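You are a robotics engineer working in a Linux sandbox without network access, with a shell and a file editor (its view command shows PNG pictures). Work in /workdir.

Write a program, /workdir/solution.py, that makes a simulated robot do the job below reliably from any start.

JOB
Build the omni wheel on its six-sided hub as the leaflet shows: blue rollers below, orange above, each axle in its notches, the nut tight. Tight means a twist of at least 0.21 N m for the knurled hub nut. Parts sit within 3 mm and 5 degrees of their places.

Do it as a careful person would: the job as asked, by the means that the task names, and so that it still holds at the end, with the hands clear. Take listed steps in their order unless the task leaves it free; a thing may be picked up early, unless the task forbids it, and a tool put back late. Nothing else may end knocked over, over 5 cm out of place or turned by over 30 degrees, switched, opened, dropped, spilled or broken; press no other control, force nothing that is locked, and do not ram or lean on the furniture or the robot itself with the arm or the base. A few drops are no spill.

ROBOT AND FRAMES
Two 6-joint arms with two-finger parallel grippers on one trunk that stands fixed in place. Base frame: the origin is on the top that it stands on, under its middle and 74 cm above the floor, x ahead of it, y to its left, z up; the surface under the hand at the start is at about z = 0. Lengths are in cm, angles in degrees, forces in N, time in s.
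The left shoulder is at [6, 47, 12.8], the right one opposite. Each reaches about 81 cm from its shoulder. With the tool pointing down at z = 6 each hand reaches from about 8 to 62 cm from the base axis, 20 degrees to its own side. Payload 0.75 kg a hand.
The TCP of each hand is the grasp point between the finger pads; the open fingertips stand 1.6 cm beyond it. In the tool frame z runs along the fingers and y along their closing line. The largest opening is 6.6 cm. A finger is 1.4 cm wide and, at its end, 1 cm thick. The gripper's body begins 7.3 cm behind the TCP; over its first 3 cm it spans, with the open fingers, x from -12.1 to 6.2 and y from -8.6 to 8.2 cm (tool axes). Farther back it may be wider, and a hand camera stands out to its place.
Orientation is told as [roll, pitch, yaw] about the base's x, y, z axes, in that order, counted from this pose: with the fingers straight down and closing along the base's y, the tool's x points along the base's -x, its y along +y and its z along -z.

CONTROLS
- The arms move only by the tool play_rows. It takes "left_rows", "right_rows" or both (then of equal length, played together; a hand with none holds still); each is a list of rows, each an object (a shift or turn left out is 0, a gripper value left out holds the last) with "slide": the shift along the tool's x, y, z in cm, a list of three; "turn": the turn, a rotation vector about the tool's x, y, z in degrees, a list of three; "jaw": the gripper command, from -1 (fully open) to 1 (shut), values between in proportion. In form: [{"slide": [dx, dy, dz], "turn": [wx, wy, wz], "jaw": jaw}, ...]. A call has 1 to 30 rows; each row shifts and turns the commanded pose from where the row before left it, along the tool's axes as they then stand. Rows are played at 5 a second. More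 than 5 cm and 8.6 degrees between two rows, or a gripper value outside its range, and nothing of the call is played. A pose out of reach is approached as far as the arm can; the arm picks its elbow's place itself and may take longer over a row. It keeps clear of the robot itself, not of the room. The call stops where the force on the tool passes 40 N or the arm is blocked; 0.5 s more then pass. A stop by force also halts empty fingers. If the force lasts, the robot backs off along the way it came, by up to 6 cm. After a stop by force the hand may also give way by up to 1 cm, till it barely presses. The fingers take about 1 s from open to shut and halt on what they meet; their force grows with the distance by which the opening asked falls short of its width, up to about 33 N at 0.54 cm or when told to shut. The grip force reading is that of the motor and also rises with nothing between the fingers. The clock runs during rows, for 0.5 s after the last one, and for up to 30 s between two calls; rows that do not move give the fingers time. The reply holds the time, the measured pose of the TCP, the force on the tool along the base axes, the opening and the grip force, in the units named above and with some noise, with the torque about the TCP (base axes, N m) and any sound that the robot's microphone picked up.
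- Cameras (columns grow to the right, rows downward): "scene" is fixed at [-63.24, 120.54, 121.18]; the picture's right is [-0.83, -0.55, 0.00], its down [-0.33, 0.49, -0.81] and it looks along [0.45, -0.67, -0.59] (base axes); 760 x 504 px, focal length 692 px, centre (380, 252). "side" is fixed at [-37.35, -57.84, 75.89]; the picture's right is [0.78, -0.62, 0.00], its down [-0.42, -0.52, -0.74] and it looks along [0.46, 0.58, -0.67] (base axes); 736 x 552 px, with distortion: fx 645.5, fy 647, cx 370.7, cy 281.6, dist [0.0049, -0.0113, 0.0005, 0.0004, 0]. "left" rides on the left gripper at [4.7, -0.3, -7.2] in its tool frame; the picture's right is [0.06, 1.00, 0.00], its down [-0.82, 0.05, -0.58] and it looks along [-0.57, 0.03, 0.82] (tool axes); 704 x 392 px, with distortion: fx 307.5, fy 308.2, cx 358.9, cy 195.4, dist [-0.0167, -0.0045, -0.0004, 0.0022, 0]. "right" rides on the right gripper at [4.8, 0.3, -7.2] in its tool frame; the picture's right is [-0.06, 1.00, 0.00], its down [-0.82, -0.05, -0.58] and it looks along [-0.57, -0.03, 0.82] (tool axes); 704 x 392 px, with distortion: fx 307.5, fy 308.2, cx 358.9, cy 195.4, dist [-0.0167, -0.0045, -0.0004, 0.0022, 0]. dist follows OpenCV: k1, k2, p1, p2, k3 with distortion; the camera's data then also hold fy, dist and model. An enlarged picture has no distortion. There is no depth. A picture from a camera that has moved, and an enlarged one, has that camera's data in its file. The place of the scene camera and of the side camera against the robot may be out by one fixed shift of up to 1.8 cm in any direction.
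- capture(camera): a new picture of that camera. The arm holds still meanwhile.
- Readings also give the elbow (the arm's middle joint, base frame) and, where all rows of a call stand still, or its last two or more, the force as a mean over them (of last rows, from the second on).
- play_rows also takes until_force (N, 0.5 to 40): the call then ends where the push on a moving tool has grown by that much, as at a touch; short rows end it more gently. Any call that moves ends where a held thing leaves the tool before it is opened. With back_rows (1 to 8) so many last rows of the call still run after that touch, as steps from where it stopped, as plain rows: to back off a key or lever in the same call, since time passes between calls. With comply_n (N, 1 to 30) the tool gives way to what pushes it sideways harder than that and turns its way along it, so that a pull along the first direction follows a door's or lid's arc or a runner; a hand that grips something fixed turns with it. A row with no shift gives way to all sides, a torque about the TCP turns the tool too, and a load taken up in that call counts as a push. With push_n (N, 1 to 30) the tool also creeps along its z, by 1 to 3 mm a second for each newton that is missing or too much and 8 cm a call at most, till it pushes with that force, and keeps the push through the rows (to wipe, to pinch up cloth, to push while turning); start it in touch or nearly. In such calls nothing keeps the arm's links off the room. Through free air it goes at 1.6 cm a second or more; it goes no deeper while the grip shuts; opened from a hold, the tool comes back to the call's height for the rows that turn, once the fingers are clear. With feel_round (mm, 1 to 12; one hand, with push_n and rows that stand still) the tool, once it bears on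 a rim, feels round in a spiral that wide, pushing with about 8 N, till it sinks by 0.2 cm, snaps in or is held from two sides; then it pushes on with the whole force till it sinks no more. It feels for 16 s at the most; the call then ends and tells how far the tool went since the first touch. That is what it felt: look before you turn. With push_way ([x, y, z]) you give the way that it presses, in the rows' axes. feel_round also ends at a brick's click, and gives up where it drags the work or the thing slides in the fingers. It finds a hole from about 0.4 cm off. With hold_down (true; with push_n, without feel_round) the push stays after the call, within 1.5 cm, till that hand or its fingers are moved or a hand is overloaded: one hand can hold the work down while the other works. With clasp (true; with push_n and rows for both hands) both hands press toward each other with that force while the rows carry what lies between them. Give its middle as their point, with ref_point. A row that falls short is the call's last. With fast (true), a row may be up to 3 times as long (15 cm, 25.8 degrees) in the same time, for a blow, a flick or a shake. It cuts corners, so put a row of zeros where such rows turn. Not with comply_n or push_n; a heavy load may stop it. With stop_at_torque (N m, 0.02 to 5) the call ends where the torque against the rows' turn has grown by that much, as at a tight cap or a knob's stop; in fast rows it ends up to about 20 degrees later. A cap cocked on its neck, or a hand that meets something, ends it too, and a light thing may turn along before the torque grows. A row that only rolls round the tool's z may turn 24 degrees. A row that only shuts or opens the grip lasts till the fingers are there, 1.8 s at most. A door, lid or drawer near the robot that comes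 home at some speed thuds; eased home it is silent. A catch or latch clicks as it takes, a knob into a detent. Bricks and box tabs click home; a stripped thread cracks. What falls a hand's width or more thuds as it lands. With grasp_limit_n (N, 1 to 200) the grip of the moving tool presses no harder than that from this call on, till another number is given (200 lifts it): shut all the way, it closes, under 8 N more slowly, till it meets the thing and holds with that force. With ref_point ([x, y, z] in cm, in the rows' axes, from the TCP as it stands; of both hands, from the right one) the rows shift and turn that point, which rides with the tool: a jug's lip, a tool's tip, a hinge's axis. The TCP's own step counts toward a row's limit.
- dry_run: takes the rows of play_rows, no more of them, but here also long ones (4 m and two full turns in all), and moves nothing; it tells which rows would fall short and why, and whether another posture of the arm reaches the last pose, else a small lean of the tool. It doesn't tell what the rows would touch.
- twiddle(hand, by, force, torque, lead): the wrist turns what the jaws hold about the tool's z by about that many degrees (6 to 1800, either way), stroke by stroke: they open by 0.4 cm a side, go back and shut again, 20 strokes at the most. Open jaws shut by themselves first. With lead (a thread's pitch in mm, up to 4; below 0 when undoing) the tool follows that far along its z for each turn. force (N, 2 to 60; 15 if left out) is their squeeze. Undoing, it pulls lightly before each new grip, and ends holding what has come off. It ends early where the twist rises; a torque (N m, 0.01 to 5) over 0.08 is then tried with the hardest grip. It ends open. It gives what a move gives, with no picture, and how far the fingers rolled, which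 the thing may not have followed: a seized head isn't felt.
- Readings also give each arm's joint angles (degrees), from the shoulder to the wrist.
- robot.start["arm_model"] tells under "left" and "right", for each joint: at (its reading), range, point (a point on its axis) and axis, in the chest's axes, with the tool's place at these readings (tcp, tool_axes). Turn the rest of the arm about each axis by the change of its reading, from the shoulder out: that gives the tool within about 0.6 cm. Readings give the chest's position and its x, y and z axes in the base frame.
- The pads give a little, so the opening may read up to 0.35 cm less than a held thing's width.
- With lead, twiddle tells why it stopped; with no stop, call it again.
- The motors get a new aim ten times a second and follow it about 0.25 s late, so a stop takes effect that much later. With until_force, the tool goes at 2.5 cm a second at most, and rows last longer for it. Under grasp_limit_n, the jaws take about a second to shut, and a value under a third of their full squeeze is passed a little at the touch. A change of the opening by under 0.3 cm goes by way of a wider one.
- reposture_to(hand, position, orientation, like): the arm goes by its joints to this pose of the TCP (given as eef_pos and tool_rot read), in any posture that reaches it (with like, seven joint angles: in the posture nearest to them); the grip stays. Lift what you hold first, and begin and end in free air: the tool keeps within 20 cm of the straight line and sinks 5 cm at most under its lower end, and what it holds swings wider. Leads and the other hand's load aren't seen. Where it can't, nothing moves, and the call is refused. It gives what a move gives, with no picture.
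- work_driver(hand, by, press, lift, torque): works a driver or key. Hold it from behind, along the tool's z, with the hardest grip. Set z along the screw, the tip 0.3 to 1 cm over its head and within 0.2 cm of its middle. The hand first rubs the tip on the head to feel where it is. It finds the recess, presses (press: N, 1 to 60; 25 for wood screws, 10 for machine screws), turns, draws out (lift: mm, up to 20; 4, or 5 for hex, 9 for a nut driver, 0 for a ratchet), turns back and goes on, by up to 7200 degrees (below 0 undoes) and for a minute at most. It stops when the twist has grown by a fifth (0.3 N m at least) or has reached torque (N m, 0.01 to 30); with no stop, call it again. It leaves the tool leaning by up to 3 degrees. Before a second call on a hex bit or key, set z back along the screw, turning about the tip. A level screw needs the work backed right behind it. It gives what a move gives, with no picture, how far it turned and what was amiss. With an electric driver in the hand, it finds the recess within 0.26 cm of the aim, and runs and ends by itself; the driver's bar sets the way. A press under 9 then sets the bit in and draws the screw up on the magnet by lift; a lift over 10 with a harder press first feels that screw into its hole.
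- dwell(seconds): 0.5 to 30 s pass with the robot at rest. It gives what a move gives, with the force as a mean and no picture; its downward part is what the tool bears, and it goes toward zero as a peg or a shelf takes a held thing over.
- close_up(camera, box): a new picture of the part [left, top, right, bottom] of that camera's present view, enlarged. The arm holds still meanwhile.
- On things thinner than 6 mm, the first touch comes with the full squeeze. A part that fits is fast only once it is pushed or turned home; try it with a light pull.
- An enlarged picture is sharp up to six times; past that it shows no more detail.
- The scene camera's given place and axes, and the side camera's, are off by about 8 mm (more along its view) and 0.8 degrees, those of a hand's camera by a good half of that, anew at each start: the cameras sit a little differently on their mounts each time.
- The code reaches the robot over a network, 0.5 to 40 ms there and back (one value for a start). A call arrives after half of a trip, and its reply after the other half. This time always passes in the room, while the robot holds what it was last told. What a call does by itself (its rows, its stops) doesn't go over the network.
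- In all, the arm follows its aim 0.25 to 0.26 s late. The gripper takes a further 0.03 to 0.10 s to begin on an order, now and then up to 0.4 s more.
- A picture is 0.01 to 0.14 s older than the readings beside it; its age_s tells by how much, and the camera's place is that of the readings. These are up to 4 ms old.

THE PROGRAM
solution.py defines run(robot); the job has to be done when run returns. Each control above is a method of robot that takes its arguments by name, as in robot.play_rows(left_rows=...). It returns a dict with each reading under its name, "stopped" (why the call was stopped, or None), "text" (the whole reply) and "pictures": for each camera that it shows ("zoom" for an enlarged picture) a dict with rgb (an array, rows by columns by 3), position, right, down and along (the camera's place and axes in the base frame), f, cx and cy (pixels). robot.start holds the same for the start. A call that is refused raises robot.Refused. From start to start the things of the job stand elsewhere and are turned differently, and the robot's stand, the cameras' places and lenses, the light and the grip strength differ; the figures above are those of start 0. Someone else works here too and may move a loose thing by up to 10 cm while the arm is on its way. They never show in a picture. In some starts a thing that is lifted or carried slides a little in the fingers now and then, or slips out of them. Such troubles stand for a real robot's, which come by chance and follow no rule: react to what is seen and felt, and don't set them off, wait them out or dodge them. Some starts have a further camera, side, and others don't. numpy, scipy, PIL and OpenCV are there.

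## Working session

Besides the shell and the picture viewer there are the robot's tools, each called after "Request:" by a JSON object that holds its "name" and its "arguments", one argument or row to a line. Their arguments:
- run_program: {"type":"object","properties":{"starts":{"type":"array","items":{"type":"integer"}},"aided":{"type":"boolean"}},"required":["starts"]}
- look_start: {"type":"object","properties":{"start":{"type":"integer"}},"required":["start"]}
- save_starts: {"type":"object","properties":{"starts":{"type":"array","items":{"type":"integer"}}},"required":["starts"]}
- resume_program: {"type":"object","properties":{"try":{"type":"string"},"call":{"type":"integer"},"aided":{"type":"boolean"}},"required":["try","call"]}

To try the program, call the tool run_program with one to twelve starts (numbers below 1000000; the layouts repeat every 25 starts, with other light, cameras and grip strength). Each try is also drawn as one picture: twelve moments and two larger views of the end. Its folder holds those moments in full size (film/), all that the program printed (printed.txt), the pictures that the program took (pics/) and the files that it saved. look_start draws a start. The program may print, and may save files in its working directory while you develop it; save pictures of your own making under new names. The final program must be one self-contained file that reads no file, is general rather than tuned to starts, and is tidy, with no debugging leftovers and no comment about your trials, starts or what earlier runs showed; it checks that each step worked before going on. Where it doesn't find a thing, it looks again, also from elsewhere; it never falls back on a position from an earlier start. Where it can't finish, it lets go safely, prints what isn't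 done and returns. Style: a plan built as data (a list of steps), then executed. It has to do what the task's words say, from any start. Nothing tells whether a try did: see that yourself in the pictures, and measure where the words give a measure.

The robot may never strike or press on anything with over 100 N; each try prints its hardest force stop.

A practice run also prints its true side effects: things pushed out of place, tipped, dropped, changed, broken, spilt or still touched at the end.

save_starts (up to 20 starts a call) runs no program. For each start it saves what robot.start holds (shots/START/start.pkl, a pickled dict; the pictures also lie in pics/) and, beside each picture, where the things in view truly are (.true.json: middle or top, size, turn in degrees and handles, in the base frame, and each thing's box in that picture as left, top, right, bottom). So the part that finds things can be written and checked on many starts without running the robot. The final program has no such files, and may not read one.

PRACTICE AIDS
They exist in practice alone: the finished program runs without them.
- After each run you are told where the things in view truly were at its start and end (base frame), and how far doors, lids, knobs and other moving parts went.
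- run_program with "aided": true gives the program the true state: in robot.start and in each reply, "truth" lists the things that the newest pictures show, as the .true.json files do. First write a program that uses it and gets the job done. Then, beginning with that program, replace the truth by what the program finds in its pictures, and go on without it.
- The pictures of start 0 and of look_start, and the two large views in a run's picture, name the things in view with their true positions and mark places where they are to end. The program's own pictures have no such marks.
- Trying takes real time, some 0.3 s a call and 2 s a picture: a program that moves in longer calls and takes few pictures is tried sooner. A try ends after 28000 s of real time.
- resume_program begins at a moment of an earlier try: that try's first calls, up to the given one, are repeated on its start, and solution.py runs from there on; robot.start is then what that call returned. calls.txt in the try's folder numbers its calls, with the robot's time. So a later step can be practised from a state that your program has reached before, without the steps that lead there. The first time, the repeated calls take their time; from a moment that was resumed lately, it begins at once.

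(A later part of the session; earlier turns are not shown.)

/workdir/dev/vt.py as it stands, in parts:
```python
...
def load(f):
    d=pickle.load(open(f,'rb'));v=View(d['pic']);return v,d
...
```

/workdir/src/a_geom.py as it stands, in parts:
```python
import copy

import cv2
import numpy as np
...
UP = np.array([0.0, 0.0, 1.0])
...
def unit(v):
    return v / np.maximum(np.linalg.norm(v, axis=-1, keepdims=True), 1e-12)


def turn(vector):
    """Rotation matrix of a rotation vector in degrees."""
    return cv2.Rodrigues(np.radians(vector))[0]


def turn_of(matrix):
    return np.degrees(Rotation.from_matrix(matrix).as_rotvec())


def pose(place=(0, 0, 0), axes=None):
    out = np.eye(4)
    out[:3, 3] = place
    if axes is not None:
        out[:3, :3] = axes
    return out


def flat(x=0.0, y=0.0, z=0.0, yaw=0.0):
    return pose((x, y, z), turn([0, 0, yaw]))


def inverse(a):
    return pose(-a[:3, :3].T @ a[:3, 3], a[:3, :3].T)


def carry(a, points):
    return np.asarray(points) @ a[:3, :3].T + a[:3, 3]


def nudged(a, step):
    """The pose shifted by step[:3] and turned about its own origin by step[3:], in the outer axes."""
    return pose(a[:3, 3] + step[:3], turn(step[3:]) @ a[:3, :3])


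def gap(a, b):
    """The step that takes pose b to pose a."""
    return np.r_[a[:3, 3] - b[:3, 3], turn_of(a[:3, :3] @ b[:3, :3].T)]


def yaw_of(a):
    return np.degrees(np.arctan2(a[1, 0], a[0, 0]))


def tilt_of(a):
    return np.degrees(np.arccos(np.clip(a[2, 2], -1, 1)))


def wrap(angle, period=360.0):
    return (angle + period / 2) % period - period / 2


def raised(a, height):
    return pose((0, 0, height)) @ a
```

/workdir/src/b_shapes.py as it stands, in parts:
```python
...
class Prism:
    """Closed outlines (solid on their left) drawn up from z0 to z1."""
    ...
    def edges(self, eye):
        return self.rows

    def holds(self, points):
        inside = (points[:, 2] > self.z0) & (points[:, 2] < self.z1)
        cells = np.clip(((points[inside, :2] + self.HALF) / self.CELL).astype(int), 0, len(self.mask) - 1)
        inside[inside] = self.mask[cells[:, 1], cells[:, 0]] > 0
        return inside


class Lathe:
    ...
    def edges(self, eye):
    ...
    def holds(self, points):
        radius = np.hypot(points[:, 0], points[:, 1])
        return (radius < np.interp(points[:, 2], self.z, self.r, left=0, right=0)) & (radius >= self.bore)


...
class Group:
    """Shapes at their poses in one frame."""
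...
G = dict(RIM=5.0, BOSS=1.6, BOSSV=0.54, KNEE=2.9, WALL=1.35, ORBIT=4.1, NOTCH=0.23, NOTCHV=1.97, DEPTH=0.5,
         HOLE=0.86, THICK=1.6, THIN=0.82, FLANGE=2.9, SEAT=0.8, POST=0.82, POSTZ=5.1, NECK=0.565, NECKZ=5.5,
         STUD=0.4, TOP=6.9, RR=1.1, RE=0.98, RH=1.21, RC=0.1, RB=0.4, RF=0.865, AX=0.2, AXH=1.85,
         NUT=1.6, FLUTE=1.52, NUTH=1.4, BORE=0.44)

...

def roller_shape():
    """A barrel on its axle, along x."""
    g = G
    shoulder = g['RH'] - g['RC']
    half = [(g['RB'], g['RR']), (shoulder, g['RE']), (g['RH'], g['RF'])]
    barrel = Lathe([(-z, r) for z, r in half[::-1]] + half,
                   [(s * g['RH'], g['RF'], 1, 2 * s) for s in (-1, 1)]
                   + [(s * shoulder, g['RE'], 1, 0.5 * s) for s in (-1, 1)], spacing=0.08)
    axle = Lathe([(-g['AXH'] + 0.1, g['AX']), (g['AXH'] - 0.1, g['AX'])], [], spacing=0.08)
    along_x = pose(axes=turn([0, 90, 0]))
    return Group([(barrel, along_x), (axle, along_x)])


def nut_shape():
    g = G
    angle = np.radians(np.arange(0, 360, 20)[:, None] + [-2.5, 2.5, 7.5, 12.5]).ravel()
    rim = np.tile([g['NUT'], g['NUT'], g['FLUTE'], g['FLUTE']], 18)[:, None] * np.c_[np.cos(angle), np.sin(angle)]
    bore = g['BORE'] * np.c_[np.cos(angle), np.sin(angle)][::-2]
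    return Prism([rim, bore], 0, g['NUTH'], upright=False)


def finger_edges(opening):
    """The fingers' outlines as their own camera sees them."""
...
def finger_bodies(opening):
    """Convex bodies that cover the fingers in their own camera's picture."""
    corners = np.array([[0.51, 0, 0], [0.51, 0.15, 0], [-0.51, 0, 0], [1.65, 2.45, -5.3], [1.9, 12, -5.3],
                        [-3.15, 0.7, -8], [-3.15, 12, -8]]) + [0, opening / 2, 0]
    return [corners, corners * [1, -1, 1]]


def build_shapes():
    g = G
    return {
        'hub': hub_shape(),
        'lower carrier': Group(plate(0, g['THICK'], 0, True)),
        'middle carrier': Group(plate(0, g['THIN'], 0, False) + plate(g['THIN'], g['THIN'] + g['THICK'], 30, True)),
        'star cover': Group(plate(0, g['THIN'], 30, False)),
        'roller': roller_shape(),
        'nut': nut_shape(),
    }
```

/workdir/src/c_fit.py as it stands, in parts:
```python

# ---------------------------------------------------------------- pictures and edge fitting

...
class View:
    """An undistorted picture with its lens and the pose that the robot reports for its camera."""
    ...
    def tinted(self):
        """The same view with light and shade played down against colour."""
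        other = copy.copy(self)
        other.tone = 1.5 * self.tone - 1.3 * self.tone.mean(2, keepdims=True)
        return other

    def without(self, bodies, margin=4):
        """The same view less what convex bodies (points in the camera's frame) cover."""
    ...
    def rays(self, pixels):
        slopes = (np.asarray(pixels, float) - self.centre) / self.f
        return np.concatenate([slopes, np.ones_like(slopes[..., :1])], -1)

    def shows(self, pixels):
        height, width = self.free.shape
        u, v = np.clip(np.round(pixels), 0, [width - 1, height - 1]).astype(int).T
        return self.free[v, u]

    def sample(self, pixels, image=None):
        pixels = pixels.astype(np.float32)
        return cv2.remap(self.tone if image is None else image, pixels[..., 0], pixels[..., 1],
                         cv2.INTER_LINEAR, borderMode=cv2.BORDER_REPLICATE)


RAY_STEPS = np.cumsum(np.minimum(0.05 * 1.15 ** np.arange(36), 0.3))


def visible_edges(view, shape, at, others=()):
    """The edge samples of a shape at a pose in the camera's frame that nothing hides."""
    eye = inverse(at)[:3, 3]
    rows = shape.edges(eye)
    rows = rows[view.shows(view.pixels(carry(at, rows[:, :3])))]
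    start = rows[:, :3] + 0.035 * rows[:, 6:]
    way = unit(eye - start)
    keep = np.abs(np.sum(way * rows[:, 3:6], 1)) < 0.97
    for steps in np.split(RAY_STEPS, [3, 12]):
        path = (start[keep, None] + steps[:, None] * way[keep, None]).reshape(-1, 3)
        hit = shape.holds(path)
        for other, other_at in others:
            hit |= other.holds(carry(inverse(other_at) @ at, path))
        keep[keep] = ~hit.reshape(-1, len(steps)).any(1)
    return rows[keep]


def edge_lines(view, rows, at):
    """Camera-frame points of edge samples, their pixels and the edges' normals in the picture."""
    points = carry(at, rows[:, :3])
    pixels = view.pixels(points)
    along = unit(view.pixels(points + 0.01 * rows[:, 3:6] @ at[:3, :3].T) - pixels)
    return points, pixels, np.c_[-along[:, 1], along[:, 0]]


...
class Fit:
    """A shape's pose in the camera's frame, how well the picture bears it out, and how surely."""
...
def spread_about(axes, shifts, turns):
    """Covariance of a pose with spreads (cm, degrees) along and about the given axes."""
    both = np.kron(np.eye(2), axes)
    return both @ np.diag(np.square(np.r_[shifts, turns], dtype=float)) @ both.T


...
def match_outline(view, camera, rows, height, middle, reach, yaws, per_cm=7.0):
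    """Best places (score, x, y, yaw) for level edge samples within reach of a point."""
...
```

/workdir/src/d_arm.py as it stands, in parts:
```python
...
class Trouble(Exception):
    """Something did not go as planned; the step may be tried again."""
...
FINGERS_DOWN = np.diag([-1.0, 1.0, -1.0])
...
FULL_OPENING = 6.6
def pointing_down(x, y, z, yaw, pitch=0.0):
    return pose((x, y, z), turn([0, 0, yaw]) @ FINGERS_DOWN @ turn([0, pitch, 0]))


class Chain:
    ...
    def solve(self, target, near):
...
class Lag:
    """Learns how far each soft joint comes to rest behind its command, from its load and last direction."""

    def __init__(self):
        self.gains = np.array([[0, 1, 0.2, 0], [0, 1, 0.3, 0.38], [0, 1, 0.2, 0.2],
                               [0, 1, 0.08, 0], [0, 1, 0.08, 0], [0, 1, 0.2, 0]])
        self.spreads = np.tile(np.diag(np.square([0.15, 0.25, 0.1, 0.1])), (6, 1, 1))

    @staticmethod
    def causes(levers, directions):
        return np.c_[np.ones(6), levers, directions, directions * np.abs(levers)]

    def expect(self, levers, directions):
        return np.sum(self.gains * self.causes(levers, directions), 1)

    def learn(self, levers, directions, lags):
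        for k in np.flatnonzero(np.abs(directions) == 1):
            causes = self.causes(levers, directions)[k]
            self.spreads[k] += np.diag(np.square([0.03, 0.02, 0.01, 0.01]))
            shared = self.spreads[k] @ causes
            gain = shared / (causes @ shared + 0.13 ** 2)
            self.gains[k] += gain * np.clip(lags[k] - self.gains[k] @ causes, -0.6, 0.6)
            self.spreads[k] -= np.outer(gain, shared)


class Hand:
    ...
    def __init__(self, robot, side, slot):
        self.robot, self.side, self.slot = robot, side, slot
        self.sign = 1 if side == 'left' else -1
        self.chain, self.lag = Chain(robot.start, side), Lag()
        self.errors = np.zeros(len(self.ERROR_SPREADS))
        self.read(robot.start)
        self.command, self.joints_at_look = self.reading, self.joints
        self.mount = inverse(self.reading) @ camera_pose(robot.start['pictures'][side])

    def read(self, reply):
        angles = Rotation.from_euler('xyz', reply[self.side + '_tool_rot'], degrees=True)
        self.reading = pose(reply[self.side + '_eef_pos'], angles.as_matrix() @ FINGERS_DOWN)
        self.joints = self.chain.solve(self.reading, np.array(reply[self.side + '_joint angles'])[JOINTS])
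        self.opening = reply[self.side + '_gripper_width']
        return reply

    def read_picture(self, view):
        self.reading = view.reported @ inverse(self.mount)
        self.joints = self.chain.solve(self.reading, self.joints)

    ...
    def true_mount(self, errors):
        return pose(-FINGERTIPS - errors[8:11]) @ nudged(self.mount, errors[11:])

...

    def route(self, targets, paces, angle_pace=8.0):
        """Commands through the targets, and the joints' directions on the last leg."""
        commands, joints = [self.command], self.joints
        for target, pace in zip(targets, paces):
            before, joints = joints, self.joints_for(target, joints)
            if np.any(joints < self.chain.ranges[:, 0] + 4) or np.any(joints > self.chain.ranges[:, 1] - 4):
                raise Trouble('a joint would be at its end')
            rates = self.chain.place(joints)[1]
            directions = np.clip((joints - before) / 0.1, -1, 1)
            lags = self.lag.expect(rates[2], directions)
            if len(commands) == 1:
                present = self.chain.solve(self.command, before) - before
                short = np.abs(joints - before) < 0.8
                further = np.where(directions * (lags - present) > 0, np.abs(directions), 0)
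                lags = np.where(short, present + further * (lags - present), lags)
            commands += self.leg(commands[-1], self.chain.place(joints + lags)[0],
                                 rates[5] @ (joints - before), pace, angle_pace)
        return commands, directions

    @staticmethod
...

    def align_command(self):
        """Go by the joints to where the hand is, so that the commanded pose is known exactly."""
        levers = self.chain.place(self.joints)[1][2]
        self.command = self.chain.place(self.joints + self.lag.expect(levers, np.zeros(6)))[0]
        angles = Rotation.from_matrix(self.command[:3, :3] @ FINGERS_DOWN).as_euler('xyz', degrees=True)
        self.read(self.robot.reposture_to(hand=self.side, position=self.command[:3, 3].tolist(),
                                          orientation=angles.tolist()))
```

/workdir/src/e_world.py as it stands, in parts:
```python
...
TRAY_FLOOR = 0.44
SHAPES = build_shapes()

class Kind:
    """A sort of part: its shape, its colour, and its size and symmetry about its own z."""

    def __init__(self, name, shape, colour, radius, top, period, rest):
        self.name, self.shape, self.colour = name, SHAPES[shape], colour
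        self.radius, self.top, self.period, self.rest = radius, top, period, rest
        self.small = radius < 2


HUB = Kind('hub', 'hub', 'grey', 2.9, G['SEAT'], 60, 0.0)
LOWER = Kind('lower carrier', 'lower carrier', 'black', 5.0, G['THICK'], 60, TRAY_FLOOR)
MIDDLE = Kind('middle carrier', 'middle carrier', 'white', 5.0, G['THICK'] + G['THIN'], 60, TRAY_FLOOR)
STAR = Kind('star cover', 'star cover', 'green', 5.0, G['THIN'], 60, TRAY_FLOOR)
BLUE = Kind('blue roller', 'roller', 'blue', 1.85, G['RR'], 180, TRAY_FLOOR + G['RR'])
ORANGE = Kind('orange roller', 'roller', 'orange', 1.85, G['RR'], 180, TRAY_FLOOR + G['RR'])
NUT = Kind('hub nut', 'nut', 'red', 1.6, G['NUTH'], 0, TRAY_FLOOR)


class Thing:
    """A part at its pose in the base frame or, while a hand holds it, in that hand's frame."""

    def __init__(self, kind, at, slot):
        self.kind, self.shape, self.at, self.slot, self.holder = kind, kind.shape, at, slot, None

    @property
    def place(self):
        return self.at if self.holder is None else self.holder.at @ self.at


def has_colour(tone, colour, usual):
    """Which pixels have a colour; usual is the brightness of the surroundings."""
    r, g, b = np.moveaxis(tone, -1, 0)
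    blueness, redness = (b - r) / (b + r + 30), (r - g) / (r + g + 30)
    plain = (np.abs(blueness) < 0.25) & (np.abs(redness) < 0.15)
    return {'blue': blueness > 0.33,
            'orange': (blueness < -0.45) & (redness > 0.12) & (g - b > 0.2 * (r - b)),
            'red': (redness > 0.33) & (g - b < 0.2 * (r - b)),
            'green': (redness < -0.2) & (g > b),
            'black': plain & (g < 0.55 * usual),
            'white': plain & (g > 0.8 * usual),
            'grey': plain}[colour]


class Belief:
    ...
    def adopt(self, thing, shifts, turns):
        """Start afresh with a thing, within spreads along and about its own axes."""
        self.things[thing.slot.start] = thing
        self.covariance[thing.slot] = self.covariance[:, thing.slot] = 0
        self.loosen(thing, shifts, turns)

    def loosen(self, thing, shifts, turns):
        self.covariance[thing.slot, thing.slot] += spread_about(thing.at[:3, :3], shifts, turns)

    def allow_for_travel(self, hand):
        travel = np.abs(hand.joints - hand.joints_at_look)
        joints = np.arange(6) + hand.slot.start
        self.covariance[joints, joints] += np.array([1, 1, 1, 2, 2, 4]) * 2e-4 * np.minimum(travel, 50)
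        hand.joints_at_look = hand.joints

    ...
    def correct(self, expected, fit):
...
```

```bash
cd /workdir; python - <<'EOF'
s=open('src/b_shapes.py').read()
s=s.replace("    return Prism([rim, bore], 0, g['NUTH'], upright=False)","    return Prism([rim, bore], 0, g['NUTH'], foot=False, upright=False)").replace("NUT=1.6, FLUTE=1.52","NUT=1.62, FLUTE=1.53")
s=s.replace("def roller_shape():","def roller_shape(spacing=0.08):").replace("for s in (-1, 1)], spacing=0.08)","for s in (-1, 1)], spacing=spacing)").replace("[], spacing=0.08)","[], spacing=spacing)")
s=s.replace("        'roller': roller_shape(),\n","        'roller': roller_shape(),\n        'seated roller': roller_shape(0.2),\n")
open('src/b_shapes.py','w').write(s)

s=open('src/d_arm.py').read()
a=s.index('    @staticmethod\n    def rows');b=s.index('    def align_command')
s=s[:a]+'''    def rows(self, commands):
        """Rows that follow the commands, and the command that they leave."""
        rows, at = [], self.command
        for command in commands:
            step = inverse(at) @ command
            slide, spin = np.round(step[:3, 3], 2), np.round(turn_of(step[:3, :3]), 1)
            rows.append({'slide': slide.tolist(), 'turn': spin.tolist()})
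            at = at @ pose(slide, turn(spin))
        return rows, at

    def can_reach(self, targets):
        try:
            rows = self.rows(self.route(targets, [40.0] * len(targets), 50.0)[0])[0]
        except Trouble:
            return False
        return 'fall short' not in self.robot.dry_run(**{self.side + '_rows': rows})['text']

    def play(self, rows, **options):
        for first in range(0, len(rows), 30):
            reply = self.read(self.robot.play_rows(**{self.side + '_rows': rows[first:first + 30]}, **options))
            if reply['stopped']:
                self.command, self.aligned = self.reading, False
                raise Trouble('the arm was stopped: %s' % reply['stopped'])
        return reply

    def move(self, *targets, pace=4.0, last_pace=0.8, opening=None):
        """Go through the targets, pausing at each."""
        commands, directions = self.route(targets, [pace] * (len(targets) - 1) + [last_pace], pause=True)
        rows, self.command = self.rows(commands)
        if opening is not None:
            rows[0]['jaw'] = 1 - 2 * opening / FULL_OPENING
        self.play(rows)
        lags = self.chain.solve(self.command, self.joints) - self.joints
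        self.lag.learn(self.chain.place(self.joints)[1][2], directions, lags)

    def land(self, target, rise, sideways, height, tries=4):
        """Come down to a pose, again from above while the hand stops too far off it."""
        for attempt in range(tries):
            if attempt:
                self.move(raised(target, rise))
            self.move(target)
            miss = gap(self.at, target)
            if np.hypot(*miss[:2]) < sideways * (1 + 0.2 * attempt) and abs(miss[2]) < height:
                return True
        return False

    def open_to(self, opening):
        self.play([{'jaw': 1 - 2 * opening / FULL_OPENING}, {}])

'''+s[b:]
s=s.replace("def route(self, targets, paces, angle_pace=8.0):","def route(self, targets, paces, angle_pace=8.0, pause=False):")
s=s.replace("""                                 rates[5] @ (joints - before), pace, angle_pace)
        return commands, directions""","""                                 rates[5] @ (joints - before), pace, angle_pace)
            commands += commands[-1:] if pause else []
        return commands[1:], directions""")
s=s.replace("        self.command, self.joints_at_look = self.reading, self.joints\n","        self.command, self.aligned, self.joints_at_look = self.reading, False, self.joints\n")
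s=s.replace("orientation=angles.tolist()))","orientation=angles.tolist()))\n        self.aligned = True")
open('src/d_arm.py','w').write(s)

s=open('src/e_world.py').read()
a=s.index('class Kind:');b=s.index('class Thing:')
s=s[:a]+'''class Kind:
    """A sort of part. Its frame lies in its underside, or in a roller's middle with x along the axle."""

    def __init__(self, name, shape, colour, radius, top, period, rest):
        self.name, self.shape, self.colour = name, SHAPES[shape], colour
        self.radius, self.top, self.period, self.rest = radius, top, period, rest
        self.small, self.rolls = radius < 2, shape == 'roller'
        if not self.small:
            rows = self.shape.edges(50 * UP)
            self.outline = rows[(np.abs(rows[:, 2] - top) < 0.05) & (np.hypot(*rows[:, :2].T) > 1.2)]

    def nearest_like(self, at, other):
        """Of the poses in which the part looks the same, the one nearest to another."""
        if self.rolls:
            axle = at[:3, 0] * np.sign(at[:3, 0] @ other[:3, 0])
            across = unit(np.cross(other[:3, 2], axle))
            return pose(at[:3, 3], np.c_[axle, across, np.cross(axle, across)])
        yaw = yaw_of(inverse(at) @ other)
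        return at @ flat(yaw=yaw - wrap(yaw, self.period))


HUB = Kind('hub', 'hub', 'grey', 2.9, G['SEAT'], 60, 0.0)
LOWER = Kind('lower carrier', 'lower carrier', 'black', 5.0, G['THICK'], 60, TRAY_FLOOR)
MIDDLE = Kind('middle carrier', 'middle carrier', 'white', 5.0, G['THICK'] + G['THIN'], 60, TRAY_FLOOR)
STAR = Kind('star cover', 'star cover', 'green', 5.0, G['THIN'], 60, TRAY_FLOOR)
BLUE = Kind('blue roller', 'roller', 'blue', 1.85, G['RR'], 180, TRAY_FLOOR + G['RR'])
ORANGE = Kind('orange roller', 'roller', 'orange', 1.85, G['RR'], 180, TRAY_FLOOR + G['RR'])
NUT = Kind('hub nut', 'nut', 'red', 1.62, G['NUTH'], 20, TRAY_FLOOR)
POCKET_YAW = {LOWER: 0, MIDDLE: 30, STAR: 30}


'''+s[b:]
s=s.replace('''def has_colour(''','''    def bounds(self, margin=0.0):
        """Base-frame points round the thing."""
        kind, angle = self.kind, np.radians(np.arange(0, 360, 30))
        ring = (kind.radius + margin) * np.c_[np.cos(angle), np.sin(angle), 0 * angle]
        heights = (0, G['TOP'] if kind is HUB else kind.top)
        return carry(self.place, np.vstack([ring + heights[0] * UP, ring * (0.3 if kind is HUB else 1) + heights[1] * UP]))


class Wheel(Thing):
    """The hub with what has been put on it; its kind is that of the uppermost plate."""

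    def __init__(self, at, slot):
        super().__init__(HUB, at, slot)
        self.members = [(HUB, pose())]
        self.level, self.height = 0.0, G['SEAT']

    def add(self, kind, at):
        self.members.append((kind, at))
        self.shape = Group([(SHAPES['seated roller'] if k.rolls else k.shape, at) for k, at in self.members])
        if kind in POCKET_YAW:
            self.kind, self.level, self.height = kind, at[2, 3], at[2, 3] + kind.top

    def free_notches(self):
        """Poses of the rollers that the uppermost carrier still lacks."""
        axle = flat(G['ORBIT'], 0, self.height - G['DEPTH'] + G['AX'], 90)
        seats = [flat(yaw=POCKET_YAW[self.kind] + 60 * k) @ axle for k in range(6)]
        return [seat for seat in seats if all(np.linalg.norm(seat[:3, 3] - at[:3, 3]) > 1 for _, at in self.members)]

    def bounds(self, margin=0.0):
        return super().bounds(margin) + self.level * UP


def has_colour(''').replace("self.holder.at @ self.at\n\n\n    def bounds","self.holder.at @ self.at\n\n    def bounds")
open('src/e_world.py','w').write(s)
EOF
cat > src/f_sight.py <<'EOF'


# ---------------------------------------------------------------- looking

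REACHABLE = np.array([[-9.0, 36.0], [-46.0, 46.0]])
EASEL_LEAN = 0.4
GRIPPER_CORNERS = np.array([[x, side * y, z] for side in (-1, 1) for x, y, z in [
    (-3.0, 8.7, -8.9), (2.2, 8.7, -8.9), (-12.6, 3.0, -8.9), (5.9, 1.3, -8.3), (0, 3.5, 0)]])


class Sight(Belief):
    """Finds the parts with the hands' cameras and keeps the filter up to date."""

    def __init__(self, robot):
        super().__init__(robot)
        self.robot, self.wheel, self.easel = robot, None, None

    def picture(self, hand, points=None, fingers=False):
        """A new picture, enlarged to just hold some base-frame points."""
        lens = self.robot.start['pictures'][hand.side]
        size = np.array(lens['rgb'].shape[1::-1])
        low, high = np.zeros(2), size
        if points is not None:
            seen = carry(inverse(hand.camera), points)
            pixels = lens['f'] * seen[:, :2] / np.maximum(seen[:, 2:], 2) + [lens['cx'], lens['cy']]
            low = np.clip(pixels.min(0), 0, size * 0.75)
            high = np.clip(pixels.max(0), low + size * 0.25, size)
        box = np.r_[low, high].astype(int).tolist()
        view = View(self.robot.close_up(camera=hand.side, box=box)['pictures']['zoom'])
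        hand.read_picture(view)
        self.allow_for_travel(hand)
        if fingers:
            return view
        return view.without([carry(inverse(hand.true_mount(hand.errors)), body) for body in finger_bodies(hand.opening)])

    def measure_fingers(self, hand):
        """Learn how the camera sits against the fingers."""
        fingers = Thing(HUB, pose(), None)
        fingers.holder = hand
        view = self.picture(hand, carry(hand.at, [[1.6, -5.3, 0], [1.6, 5.3, 0], [-2, 0, -2]]), fingers=True)
        at, _, spread = expected = self.expect(hand, fingers)
        shifts = sorted(itertools.product((0, -0.55, 0.55, -1.1, 1.1), repeat=3), key=np.linalg.norm)
        for shift in shifts[:80]:
            guess = nudged(at, np.r_[shift, 0, 0, 0])
            fit = fit_shape(view, finger_edges(hand.opening), guess, np.linalg.inv(spread), 0.3, anchor=at)
            if fit.score > 0.93:
                self.correct(expected, fit)
                return True
        return False

    def colour_share(self, view, thing, at, others):
        """How much of a thing's upper face has its colour, where it would lie at a pose in the camera's frame."""
        kind, angle = thing.kind, np.radians(np.arange(0, 360, 60))
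        if kind.rolls:
            points = np.array([[x, y, 0] for x in (-0.6, 0, 0.6) for y in (-0.4, 0.4)])
        else:
            angle += np.radians(POCKET_YAW.get(kind, 0) + 30)
            height = kind.top + getattr(thing, 'level', 0)
            points = np.vstack([np.c_[r * np.cos(angle), r * np.sin(angle), 0 * angle + height]
                                for r in kind.radius * np.array([0.5, 0.65, 0.8, 0.92])])
        pixels = view.pixels(carry(at, points))
        pixels = pixels[view.shows(pixels) & unhidden(points, at, others)]
        if len(pixels) < 3:
            return 0.0
        usual = np.median(view.tone[..., 1][view.free])
        return has_colour(view.sample(pixels[None]), kind.colour, usual).mean()

    def fit(self, view, thing, guess, spread, reach, anchor=None, others=()):
        """Fit a thing's shape; the score drops where the colour is wrong."""
        fit = fit_shape(view.tinted() if thing.kind.small else view, thing.shape, guess, np.linalg.inv(spread),
                        reach, others, anchor)
        if fit.count:
            fit.score *= min(1.0, 0.4 + 1.5 * self.colour_share(view, thing, fit.at, others))
        return fit

    def blobs(self, hand, view, kind):
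        """Places of small parts, by their colour."""
        mask = (has_colour(view.tone, kind.colour, 0) & view.free).astype(np.uint8)
        mask = cv2.morphologyEx(mask, cv2.MORPH_CLOSE, np.ones((3, 3)))
        for outline in cv2.findContours(mask, cv2.RETR_EXTERNAL, cv2.CHAIN_APPROX_SIMPLE)[0]:
            cv2.drawContours(mask, [outline], 0, 1, -1)
        depth, camera, found = cv2.distanceTransform(mask, cv2.DIST_L2, 5), hand.camera, []
        grid = np.dstack(np.indices(mask.shape)[::-1])
        while depth.max() > 4 and len(found) < 20:
            peak, size = np.array(np.unravel_index(depth.argmax(), depth.shape)[::-1]), depth.max()
            near = np.linalg.norm(grid - peak, axis=2) < 1.8 * size
            ray = camera[:3, :3] @ view.rays(grid[near & (mask > 0)].mean(0))
            depth[near] = 0
            middle = 0 if kind.rolls else kind.top / 2
            for rest in [kind.rest] + ([self.wheel.height + 0.1] if self.wheel else []):
                distance = (rest + middle - camera[2, 3]) / min(ray[2], -0.2)
                place = camera[:3, 3] + distance * ray - middle * UP
                on_wheel = self.wheel and np.hypot(*(place - self.wheel.at[:3, 3])[:2]) < 5.5
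                fitting = 0.5 < size * distance / view.f / (G['RR'] if kind.rolls else kind.radius) < 1.5
                if fitting and (rest == kind.rest or on_wheel):
                    found.append(pose(place, turn([0, 0, -90 * hand.sign])))
        return found

    def leads(self, hand, view, thing, middle, reach):
        """Poses within reach of a point at which a picture suggests that a thing lies."""
        kind, level = thing.kind, getattr(thing, 'level', None)
        if kind.small:
            found = [at for at in self.blobs(hand, view, kind) if not self.is_fitted(hand, kind, at)]
        else:
            rest = kind.rest if level is None else 0.0
            matches = match_outline(view, hand.camera, kind.outline, rest + kind.top + (level or 0), middle, reach,
                                    [0] if kind is HUB else np.arange(0, 60, 3))
            found = [flat(x, y, rest, yaw) for score, x, y, yaw in matches if score > 0.6 * matches[0][0]]
        return [at for at in found if np.hypot(*(at[:2, 3] - middle[:2])) < 1.5 * reach
                and np.all((at[:2, 3] > REACHABLE[:, 0]) & (at[:2, 3] < REACHABLE[:, 1]))
                and self.easel_room(at[None, :3, 3] * [1, 1, 0]) > 0.5]

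    def is_fitted(self, hand, kind, at):
        """Whether the line of sight to a place passes through such a part that is on the wheel already."""
        eye = hand.camera[:3, 3]
        places = [carry(self.wheel.at, seat[:3, 3]) for k, seat in self.wheel.members if k is kind] if self.wheel else []
        return any(np.linalg.norm(np.cross(place - eye, unit(at[:3, 3] - eye))) < 1.7 for place in places)

    def recognise(self, hand, view, thing, leads, others=()):
        """The best fit that grows from any of the leads, in the camera's frame."""
        kind, best = thing.kind, Fit(pose(), 0.0, 0, None)
        yaws = {180: [0, 18, -18, 36, -36, 54, -54, 72, -72, 90], 20: [0, 7, -7]}.get(kind.period, [0])
        for lead in leads:
            for yaw in ([0, 20, -20] if kind is HUB else yaws):
                guess = inverse(hand.camera) @ lead @ flat(yaw=yaw)
                fit = self.fit(view, thing, guess, spread_about(guess[:3, :3], [1, 1, 1], [3, 3, 10]), 0.4, None, others)
                best = max(best, fit, key=lambda f: f.score)
                if best.score > SURE and kind is not HUB:
                    return best
        return best

    def track(self, hand, view, thing, others=(), search=0.0):
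        """Update the filter from a picture of a thing; with search (cm) it may have moved that far."""
        at, _, spread = expected = self.expect(hand, thing)
        deviations = np.sqrt(np.diag(spread))
        reach = 2.5 * (deviations[:3].max() + np.radians(deviations[3:].max()) * thing.kind.radius)
        fit = self.fit(view, thing, at, spread, np.clip(reach, 0.12, 0.45), at, others)
        if search and (fit.score < SURE or reach > 0.45):
            leads = self.leads(hand, view, thing, thing.place[:3, 3], search)
            found = self.recognise(hand, view, thing, leads, others)
            if found.score > max(fit.score + 0.03, ENOUGH):
                guess = thing.kind.nearest_like(found.at, at)
                miss = gap(guess, at)
                if miss @ np.linalg.solve(spread + np.diag(np.repeat([0.05, 1.0], 3) ** 2), miss) > 30:
                    thing.at = nudged(thing.at, np.kron(np.eye(2), hand.camera[:3, :3]) @ miss * [1, 1, 0, 0, 0, 1])
                    self.loosen(thing, [1, 1, 0.2], [0.3, 0.3, 8])
                    at, _, spread = expected = self.expect(hand, thing)
                fit = self.fit(view, thing, guess, spread, 0.15, at, others)
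        if fit.score > ENOUGH:
            self.correct(expected, fit)
        return fit.score > ENOUGH

    def in_camera(self, hand, thing):
        return thing.shape, inverse(hand.camera) @ thing.place

    def measure_easel(self, hand, view):
        """Find the leaflet's lower edge: the line ahead at which the table's wood ends."""
        across, ahead = np.meshgrid(np.arange(-11, 11, 0.25), np.arange(18, 44, 0.2))
        warmth = (view.tone[..., 0] - view.tone[..., 2]) / (view.tone[..., 0] + view.tone[..., 2] + 30)
        best = 0.03
        for yaw in range(-25, 26, 2):
            points = np.dstack([ahead - across * np.tan(np.radians(yaw)), across, 0 * ahead])
            pixels = view.pixels(carry(inverse(hand.camera), points))
            shown = view.shows(pixels.reshape(-1, 2)).reshape(ahead.shape)
            values = view.sample(pixels, warmth)
            drops = (np.clip(values[:-3] - values[3:], -0.15, 0.15) * (shown[:-3] & shown[3:])).mean(1)
            if drops.max() > best:
                best, self.easel = drops.max(), flat(ahead[drops.argmax() + 1, 0], 0, 0, yaw)
        return self.easel is not None

    def easel_room(self, points):
        """How far the nearest of some points stays in front of the leaflet."""
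        if self.easel is None:
            return 99.0
        x, y, z = carry(inverse(self.easel), points).T
        return np.min(np.where(np.abs(y) < 33, EASEL_LEAN * z - x, 99.0))
EOF
python - <<'EOF'
s=open('/workdir/src/f_sight.py').read()
s=s.replace("EASEL_LEAN = 0.4\n","EASEL_LEAN = 0.4\nSURE, ENOUGH = 0.74, 0.5\n")
open('/workdir/src/f_sight.py','w').write(s)
s=open('/workdir/src/a_geom.py').read()
open('/workdir/src/a_geom.py','w').write(s.replace('import copy\n','import copy\nimport itertools\n'))
s=open('/workdir/src/c_fit.py').read()
a=s.index('def visible_edges');b=s.index('def edge_lines')
s=s[:a]+'''def unhidden(points, at, others):
    """Which points of a frame at a pose in the camera are hidden by none of the (shape, pose) pairs."""
    way, clear = unit(inverse(at)[:3, 3] - points), np.ones(len(points), bool)
    for steps in np.split(RAY_STEPS, [3, 12, 24]):
        for shape, shape_at in others:
            path = (points[clear, None] + steps[:, None] * way[clear, None]).reshape(-1, 3)
            clear[clear] = ~shape.holds(carry(inverse(shape_at) @ at, path)).reshape(-1, len(steps)).any(1)
    return clear


def visible_edges(view, shape, at, others=()):
    """The edge samples of a shape at a pose in the camera's frame that nothing hides."""
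    eye = inverse(at)[:3, 3]
    rows = shape.edges(eye)
    end_on = np.abs(np.sum(unit(eye - rows[:, :3]) * rows[:, 3:6], 1)) > 0.97
    rows = rows[view.shows(view.pixels(carry(at, rows[:, :3]))) & ~end_on]
    return rows[unhidden(rows[:, :3] + 0.035 * rows[:, 6:], at, [(shape, at), *others])]


'''+s[b:]
s=s.replace("np.arange(36), 0.3))","np.arange(40), 0.3))")
open('/workdir/src/c_fit.py','w').write(s)
EOF
cat > src/g_job.py <<'EOF'


# ---------------------------------------------------------------- handling

CRUISE = 10.5
NATURAL_YAW = -90.0
# x, y (to the hand's own side), z, yaw, pitch of the poses from which the table is searched
OUTLOOKS = [(16, 28, 20, -90, 20), (6, 25, 20, -90, 20), (17, 8, 20, -90, 20), (11, 16, 22, -90, 20),
            (23, 26, 24, -100, 20), (0, 24, 22, -100, 25), (17, 34, 22, -170, 15), (18, 14, 24, -170, 15),
            (19, -8, 22, -120, 15)]
PARKED = (20, 34, 20, -50, 0)
ROLLER_LEAN = 6.0


def own_side(hand, x, y, z, yaw, pitch):
    return pointing_down(x, y * hand.sign, z, yaw * hand.sign, pitch)


def unnatural(hand, at):
    """How far a hand pose's yaw is from the one that suits that arm best."""
    return abs(wrap(yaw_of(at) - 180 - NATURAL_YAW * hand.sign))


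class Builder(Sight):
    """Moves the hands and the parts."""

    def __init__(self, robot):
        super().__init__(robot)
        self.sightings, self.part, self.taken_from = {}, None, None

    # ---- getting about

    def way_to(self, hand, target, then=()):
        """Waypoints over everything on the table to a pose from which others can be reached; None if there are none."""
        if min(self.easel_room(carry(at, GRIPPER_CORNERS)) for at in (target, *then)) < 0.6:
            return None
        here = hand.at
        hop = np.linalg.norm((target - here)[:2, 3]) < 5 and min(here[2, 3], target[2, 3]) > 5
        if self.wheel and min(np.linalg.norm((at - self.wheel.at)[:2, 3]) for at in (here, target)) < 10:
            hop = hop and min(here[2, 3], target[2, 3]) > 8
        lift = [raised(here, CRUISE - here[2, 3])] if here[2, 3] < CRUISE - 1 else []
        drop = [raised(target, CRUISE - target[2, 3])] if target[2, 3] < CRUISE - 1 else []
        middle = [18, 17 * hand.sign, CRUISE + 3]
        ways = [[]] if hop else []
        ways += [lift + via + drop for via in ([], [pose(middle, here[:3, :3])], [pose(middle, target[:3, :3])],
                                               [pose(middle, here[:3, :3]), pose(middle, target[:3, :3])])]
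        return next((way + [target] for way in ways if hand.can_reach(way + [target, *then])), None)

    def travel(self, hand, targets, opening=None):
        """Go to the first of the targets that can be reached."""
        for target in targets:
            way = self.way_to(hand, target)
            if way:
                return hand.move(*way, last_pace=2.5, opening=opening)
        raise Trouble('no way leads there')

    def take_turn(self, hand):
        """Get the other hand out of the way and this one ready."""
        for each in self.hands:
            if not each.aligned:
                each.align_command()
            if each is not hand and np.linalg.norm((each.at - own_side(each, *PARKED))[:3, 3]) > 3:
                self.travel(each, [own_side(each, *PARKED)])

    # ---- finding

    def survey(self, hand, outlook, things):
        """Look from high up and note where things of these kinds may lie."""
        self.travel(hand, [own_side(hand, *outlook)], FULL_OPENING)
        view = self.picture(hand)
        middle = hand.at[:3, 3] + 4 * hand.camera[:3, 2] * [1, 1, 0]
        for thing in things:
            leads = self.leads(hand, view, thing, middle, 20)
            if not thing.kind.small:
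                fit = self.recognise(hand, view, thing, leads)
                rest = leads[0][2, 3] if leads else 0
                place = hand.camera @ fit.at
                nearest = sorted(leads, key=lambda at: np.linalg.norm((at - place)[:2, 3]))[:1]
                leads = [flat(*at[:2, 3], rest, yaw_of(place)) for at in nearest if fit.score > ENOUGH]
            known = self.sightings.get(thing.kind, [])
            self.sightings[thing.kind] = leads + [at for at in known if all(
                np.linalg.norm((at - lead)[:2, 3]) > 2.5 for lead in leads)]

    def viewpoints(self, hand, thing, at):
        """Poses from which a thing at a pose is seen well."""
        top = at[2, 3] + (G['TOP'] if thing is self.wheel else thing.kind.top)
        back = 0.5 if thing.kind.small else 3.0
        for rise, yaw, pitch in itertools.product((3.5, 8), (0, -35, 35, -70), (0, 14, -14)):
            above = pointing_down(*at[:2, 3], top + rise + thing.kind.radius / 3, (NATURAL_YAW + yaw) * hand.sign, pitch)
            yield above @ pose((back, 0, 0))

    def inspect(self, hand, thing, at):
        """Look closely for a thing near a pose, and take it into the filter if it is there."""
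        self.travel(hand, self.viewpoints(hand, thing, at), FULL_OPENING)
        thing.at, thing.holder = at, None
        view = self.picture(hand, thing.bounds(2.0))
        others = [self.in_camera(hand, self.wheel)] if self.wheel and thing is not self.wheel else []
        leads = sorted(self.leads(hand, view, thing, at[:3, 3], 2.5), key=lambda lead: np.linalg.norm((lead - at)[:2, 3]))
        fit = self.recognise(hand, view, thing, leads[:3], others)
        if fit.score < ENOUGH:
            return False
        found = thing.kind.nearest_like(hand.camera @ fit.at, at)
        rests = (0.0,) if thing is self.wheel else (thing.kind.rest, thing.kind.rest - TRAY_FLOOR)
        rest = min(rests, key=lambda height: abs(height - found[2, 3]))
        if thing.kind.small or tilt_of(found) > 7 or abs(found[2, 3] - rest) > 2:
            thing.at = found
            self.adopt(thing, [1, 1, 0.3], [3, 3, 8])
        else:
            thing.at = flat(*found[:2, 3], rest if hand.calibrated else rests[0], yaw_of(found))
            self.adopt(thing, [2, 2, 0.1], [0.2, 0.2, 8])
        expected = self.expect(hand, thing)
        guess = thing.kind.nearest_like(fit.at, expected[0])
        self.correct(expected, self.fit(view, thing, guess, expected[2], 0.15, expected[0], others))
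        return True

    def find(self, hand, thing):
        """Bring a hand over a thing: first where it was last seen, then after looking round."""
        for outlook in [None] + OUTLOOKS:
            try:
                if outlook:
                    self.survey(hand, outlook, [thing])
            except Trouble:
                if not hand.aligned:
                    raise
                continue
            leads = self.sightings.get(thing.kind, [])
            leads.sort(key=lambda at: np.linalg.norm(at[:2, 3] - [16, 0]))
            while leads:
                if self.inspect(hand, thing, leads.pop(0)):
                    return
        raise Trouble('the %s is nowhere to be seen' % thing.kind.name)

    def look_round(self, hand, thing, yaws):
        """See a thing from several sides, which tells the arm's errors."""
        for yaw in yaws:
            top = thing.at[2, 3] + (G['TOP'] if thing is self.wheel else thing.kind.top)
            target = pointing_down(*thing.at[:2, 3], top + 5.5, (NATURAL_YAW + yaw) * hand.sign) @ pose((3, 0, 0))
            way = self.way_to(hand, target)
            if way:
                hand.move(*way, last_pace=2.5)
                if not self.track(hand, self.picture(hand, thing.bounds(1.5)), thing, search=2.5):
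                    raise Trouble('the %s was lost from sight' % thing.kind.name)

    def find_wheel(self, hand):
        self.sightings[self.wheel.kind] = [self.wheel.at]
        self.find(hand, self.wheel)

    # ---- gripping

    def grips(self, hand, thing):
        """Ways to hold a thing, best first: (hand pose in its frame, opening before, width held)."""
        kind, found = thing.kind, []
        if kind.rolls:
            level = inverse(thing.at) @ kind.nearest_like(thing.at, flat(yaw=yaw_of(thing.at)))
            for (lean, pitch), flip in itertools.product(ROLLER_TILTS, (0, 180)):
                at = level @ pose(axes=turn([0, 0, flip]) @ FINGERS_DOWN @ turn([0, pitch, 0]) @ turn([lean, 0, 0]))
                cost = abs(lean) + 3 * abs(pitch) + unnatural(hand, thing.at @ at) / 2.5
                found.append((cost, at @ pose((0, 0, 0.55)), 3.3, 2 * G['RR']))
        elif kind is NUT:
            for yaw in range(0, 360, 20):
                at = pointing_down(0, 0, 0.5, yaw + 20) @ pose(-hand.roll_axis)
                found.append((unnatural(hand, thing.at @ at), at, 4.6, 2 * kind.radius))
        else:
            for yaw, pitch in itertools.product(range(0, 360, 60), (0, 10, -10)):
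                if kind is HUB:
                    at, opening, width = pointing_down(0, 0, 2.6, yaw + 90, pitch), 3.2, 2 * G['POST']
                else:
                    height = getattr(thing, 'level', 0) + max(kind.top - 0.95, 0.15)
                    at, opening, width = pointing_down(0, 0, height, yaw + 90 + POCKET_YAW[kind], pitch), 4.7, 3.5
                found.append((unnatural(hand, thing.at @ at) + 8 * abs(pitch), at, opening, width))
        return [grip[1:] for grip in sorted(found, key=lambda grip: grip[0])]

    def hits_post(self, at, opening):
        """Whether a finger at a hand pose would meet the hub's post."""
        rises = np.arange(0, 6, 0.5)
        faces = [np.c_[0 * rises, side * (opening / 2 + inset + slope * rises), -rises]
                 for side in (-1, 1) for inset, slope in ((0, 0.09), (0.15, 0.26), (0.15, 0.44))]
        x, y, z = carry(inverse(self.wheel.at) @ at, np.vstack(faces)).T
        return np.any(np.hypot(x, y) < np.interp(z, [G['POSTZ'], G['NECKZ'], G['TOP']], [1.05, 0.6, 0.6], right=0))

    def grasp(self, hand, thing):
        """Close the fingers on a thing that the hand is over."""
        clear = thing.kind.top + 1.2 if thing.kind.rolls else 2.0
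        for grip, opening, width in self.grips(hand, thing):
            target = thing.at @ grip
            if thing.kind.rolls and self.hits_post(target, opening):
                continue
            over = raised(target, max(clear + 1.5, G['TOP'] + 1.5 - target[2, 3] if thing is self.wheel else 0))
            margin = [nudged(target, np.r_[dx, dy, -0.2, 0, 0, 0]) for dx, dy in ((0.4, 0), (0, 0.4), (-0.4, 0), (0, -0.4))]
            way = self.way_to(hand, over, margin)
            if way:
                break
        else:
            raise Trouble('the %s cannot be reached' % thing.kind.name)
        hand.move(*way, raised(target, clear), last_pace=1.0, opening=opening)
        others = [self.in_camera(hand, self.wheel)] if thing is not self.wheel else []
        if not self.track(hand, self.picture(hand, thing.bounds(0.4)), thing, others):
            raise Trouble('the %s is no longer where it was' % thing.kind.name)
        if not hand.land(thing.at @ grip, 1.5, 0.2, 0.2):
            raise Trouble('the fingers do not get round the %s' % thing.kind.name)
        before = hand.at
        hand.open_to(0.0)
        if abs(hand.opening - width) > 0.7:
            raise Trouble('the fingers closed to %.1f cm on the %s' % (hand.opening, thing.kind.name))
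        self.taken_from, hand.width = thing.at, hand.opening
        thing.at, thing.holder = inverse(before) @ thing.at, hand
        thing.at[1, 3] = 0
        self.adopt(thing, [0.12, 0.12, 0.12], [3, 3, 3])

    def pick(self, hand, kind):
        self.part = Thing(kind, pose(), self.PART)
        self.find(hand, self.part)
        self.grasp(hand, self.part)
        hand.move(raised(hand.at, 2.5), last_pace=1.2)
        self.check_hold(hand)
        return self.part

    def check_hold(self, hand):
        if hand.opening < hand.width - 0.8:
            raise Trouble('the part has slipped out of the fingers')

    def aim(self, hand, thing, seat):
        """The hand pose that puts what it holds at a pose."""
        held = thing.at
        if thing.kind.rolls:
            held = thing.kind.nearest_like(held, pose(axes=np.c_[held[:3, 0], held[:3, 1], -UP]))
        return seat @ inverse(held)

    def see_both(self, hand):
        """Measure the held part and the wheel under it."""
        part, wheel = self.part, self.wheel
        self.check_hold(hand)
        self.loosen(part, [0.06] * 3, [1.5] * 3)
        self.loosen(wheel, [0.05, 0.05, 0.02], [0.2, 0.2, 0.7])
        view = self.picture(hand, np.vstack([part.bounds(0.3), wheel.bounds(0.3)]))
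        if not self.track(hand, view, part, [self.in_camera(hand, wheel)]):
            self.loosen(part, [0.4] * 3, [10] * 3)
            if not self.track(hand, view, part, [self.in_camera(hand, wheel)]):
                raise Trouble('the %s does not sit in the fingers as it did' % part.kind.name)
        if not self.track(hand, view, wheel, [self.in_camera(hand, part)], search=2.0):
            raise Trouble('the wheel is no longer where it was')

    def offset(self, seat):
        """How the part lies against its seat on the wheel, in the seat's axes."""
        at = inverse(self.wheel.at @ seat) @ self.part.place
        return gap(self.part.kind.nearest_like(at, pose()), pose())

    def let_go(self, hand, thing, rise):
        thing.at, thing.holder = thing.place, None
        self.adopt(thing, [0.15, 0.15, 0.2], [3, 3, 3])
        hand.open_to(hand.opening + 0.55)
        hand.move(raised(hand.at, 1.6), raised(hand.at, rise), pace=1.0, last_pace=2.5)

    def check_seat(self, hand, seat, limits):
        """Look at a part that was let go on the wheel; count it in if it is home."""
        part, wheel = self.part, self.wheel
        hand.open_to(FULL_OPENING)
        self.loosen(wheel, [0.12, 0.12, 0.03], [0.2, 0.2, 1.5])
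        part.at = part.kind.nearest_like(wheel.at @ seat, part.at)
        view = self.picture(hand, np.vstack([part.bounds(0.5), wheel.bounds(0.5)]))
        seen = self.track(hand, view, wheel, [self.in_camera(hand, part)], search=2.0)
        part.at = part.kind.nearest_like(wheel.at @ seat, part.at)
        seen = seen and self.track(hand, view, part, [self.in_camera(hand, wheel)])
        if not seen or np.any(np.abs(self.offset(seat)) > limits):
            self.sightings.setdefault(part.kind, []).append(part.at)
            raise Trouble('the %s is not home' % part.kind.name)
        wheel.add(part.kind, seat)

    def carry_over(self, hand, seats, rise):
        """Bring the held part over the first seat that can be reached; gives that seat and the way it is turned."""
        for seat, turned in seats:
            target = self.aim(hand, self.part, self.wheel.at @ seat @ turned)
            margin = [nudged(target, np.r_[dx, dy, -0.2, 0, 0, 0]) for dx, dy in ((0.4, 0), (0, 0.4), (-0.4, 0), (0, -0.4))]
            way = self.way_to(hand, raised(target, rise), margin)
            if way:
                hand.move(*way, last_pace=1.5)
                return seat, turned
        raise Trouble('the %s cannot be brought to its place' % self.part.kind.name)

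    # ---- the steps

    def get_ready(self, side, kinds):
        """Let a hand learn its errors and see what lies on its side."""
        hand = self.hands[side]
        for each in self.hands:
            if not each.aligned:
                each.align_command()
        if hand.at[0, 3] > 26:
            hand.move(nudged(hand.at, np.r_[24 - hand.at[0, 3], -np.clip(hand.at[1, 3] * hand.sign - 34, 0, 12) * hand.sign, 1, 0, 0, 0]), last_pace=3.0)
        for outlook in OUTLOOKS:
            self.travel(hand, [own_side(hand, *outlook)], FULL_OPENING)
            if self.measure_fingers(hand):
                break
        else:
            raise Trouble('the camera does not make out the fingers')
        self.survey(hand, OUTLOOKS[0], [Thing(kind, pose(), None) for kind in kinds])
        plate = Thing(kinds[0], pose(), self.PART)
        self.find(hand, plate)
        self.look_round(hand, plate, (-50, 50, 0))
        hand.calibrated, self.sightings[plate.kind] = True, [plate.at]
        self.travel(hand, [own_side(hand, *PARKED)])

    def stand_hub(self, side):
        """Find the hub and see that the hands will have room all round it."""
        hand = self.hands[side]
        self.take_turn(hand)
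        if self.easel is None:
            self.travel(hand, [own_side(hand, 13, 3, 20, -10, 0)])
            self.measure_easel(hand, self.picture(hand))
        hub = self.wheel or Wheel(pose(), self.WHEEL)
        self.survey(hand, OUTLOOKS[2], [hub])
        self.wheel = hub
        self.find(hand, hub)
        self.look_round(hand, hub, (-35,))
        x, y = hub.at[:2, 3]
        farthest = x + self.easel_room(hub.at[None, :3, 3]) - 11.2
        if 15.3 < x < farthest:
            return
        goal = flat(np.clip(x, 15.8, max(farthest - 0.4, 15.8)), y, 0, yaw_of(hub.at))
        self.grasp(hand, hub)
        hand.move(raised(hand.at, 0.8), raised(self.aim(hand, hub, goal), 0.8), self.aim(hand, hub, goal), pace=1.0)
        self.let_go(hand, hub, 9.0)
        self.find_wheel(hand)

    def put_plate(self, side, kind):
        """Slide a carrier or the cover down the post."""
        hand, wheel = self.hands[side], self.wheel
        self.take_turn(hand)
        self.find_wheel(hand)
        part = self.pick(hand, kind)
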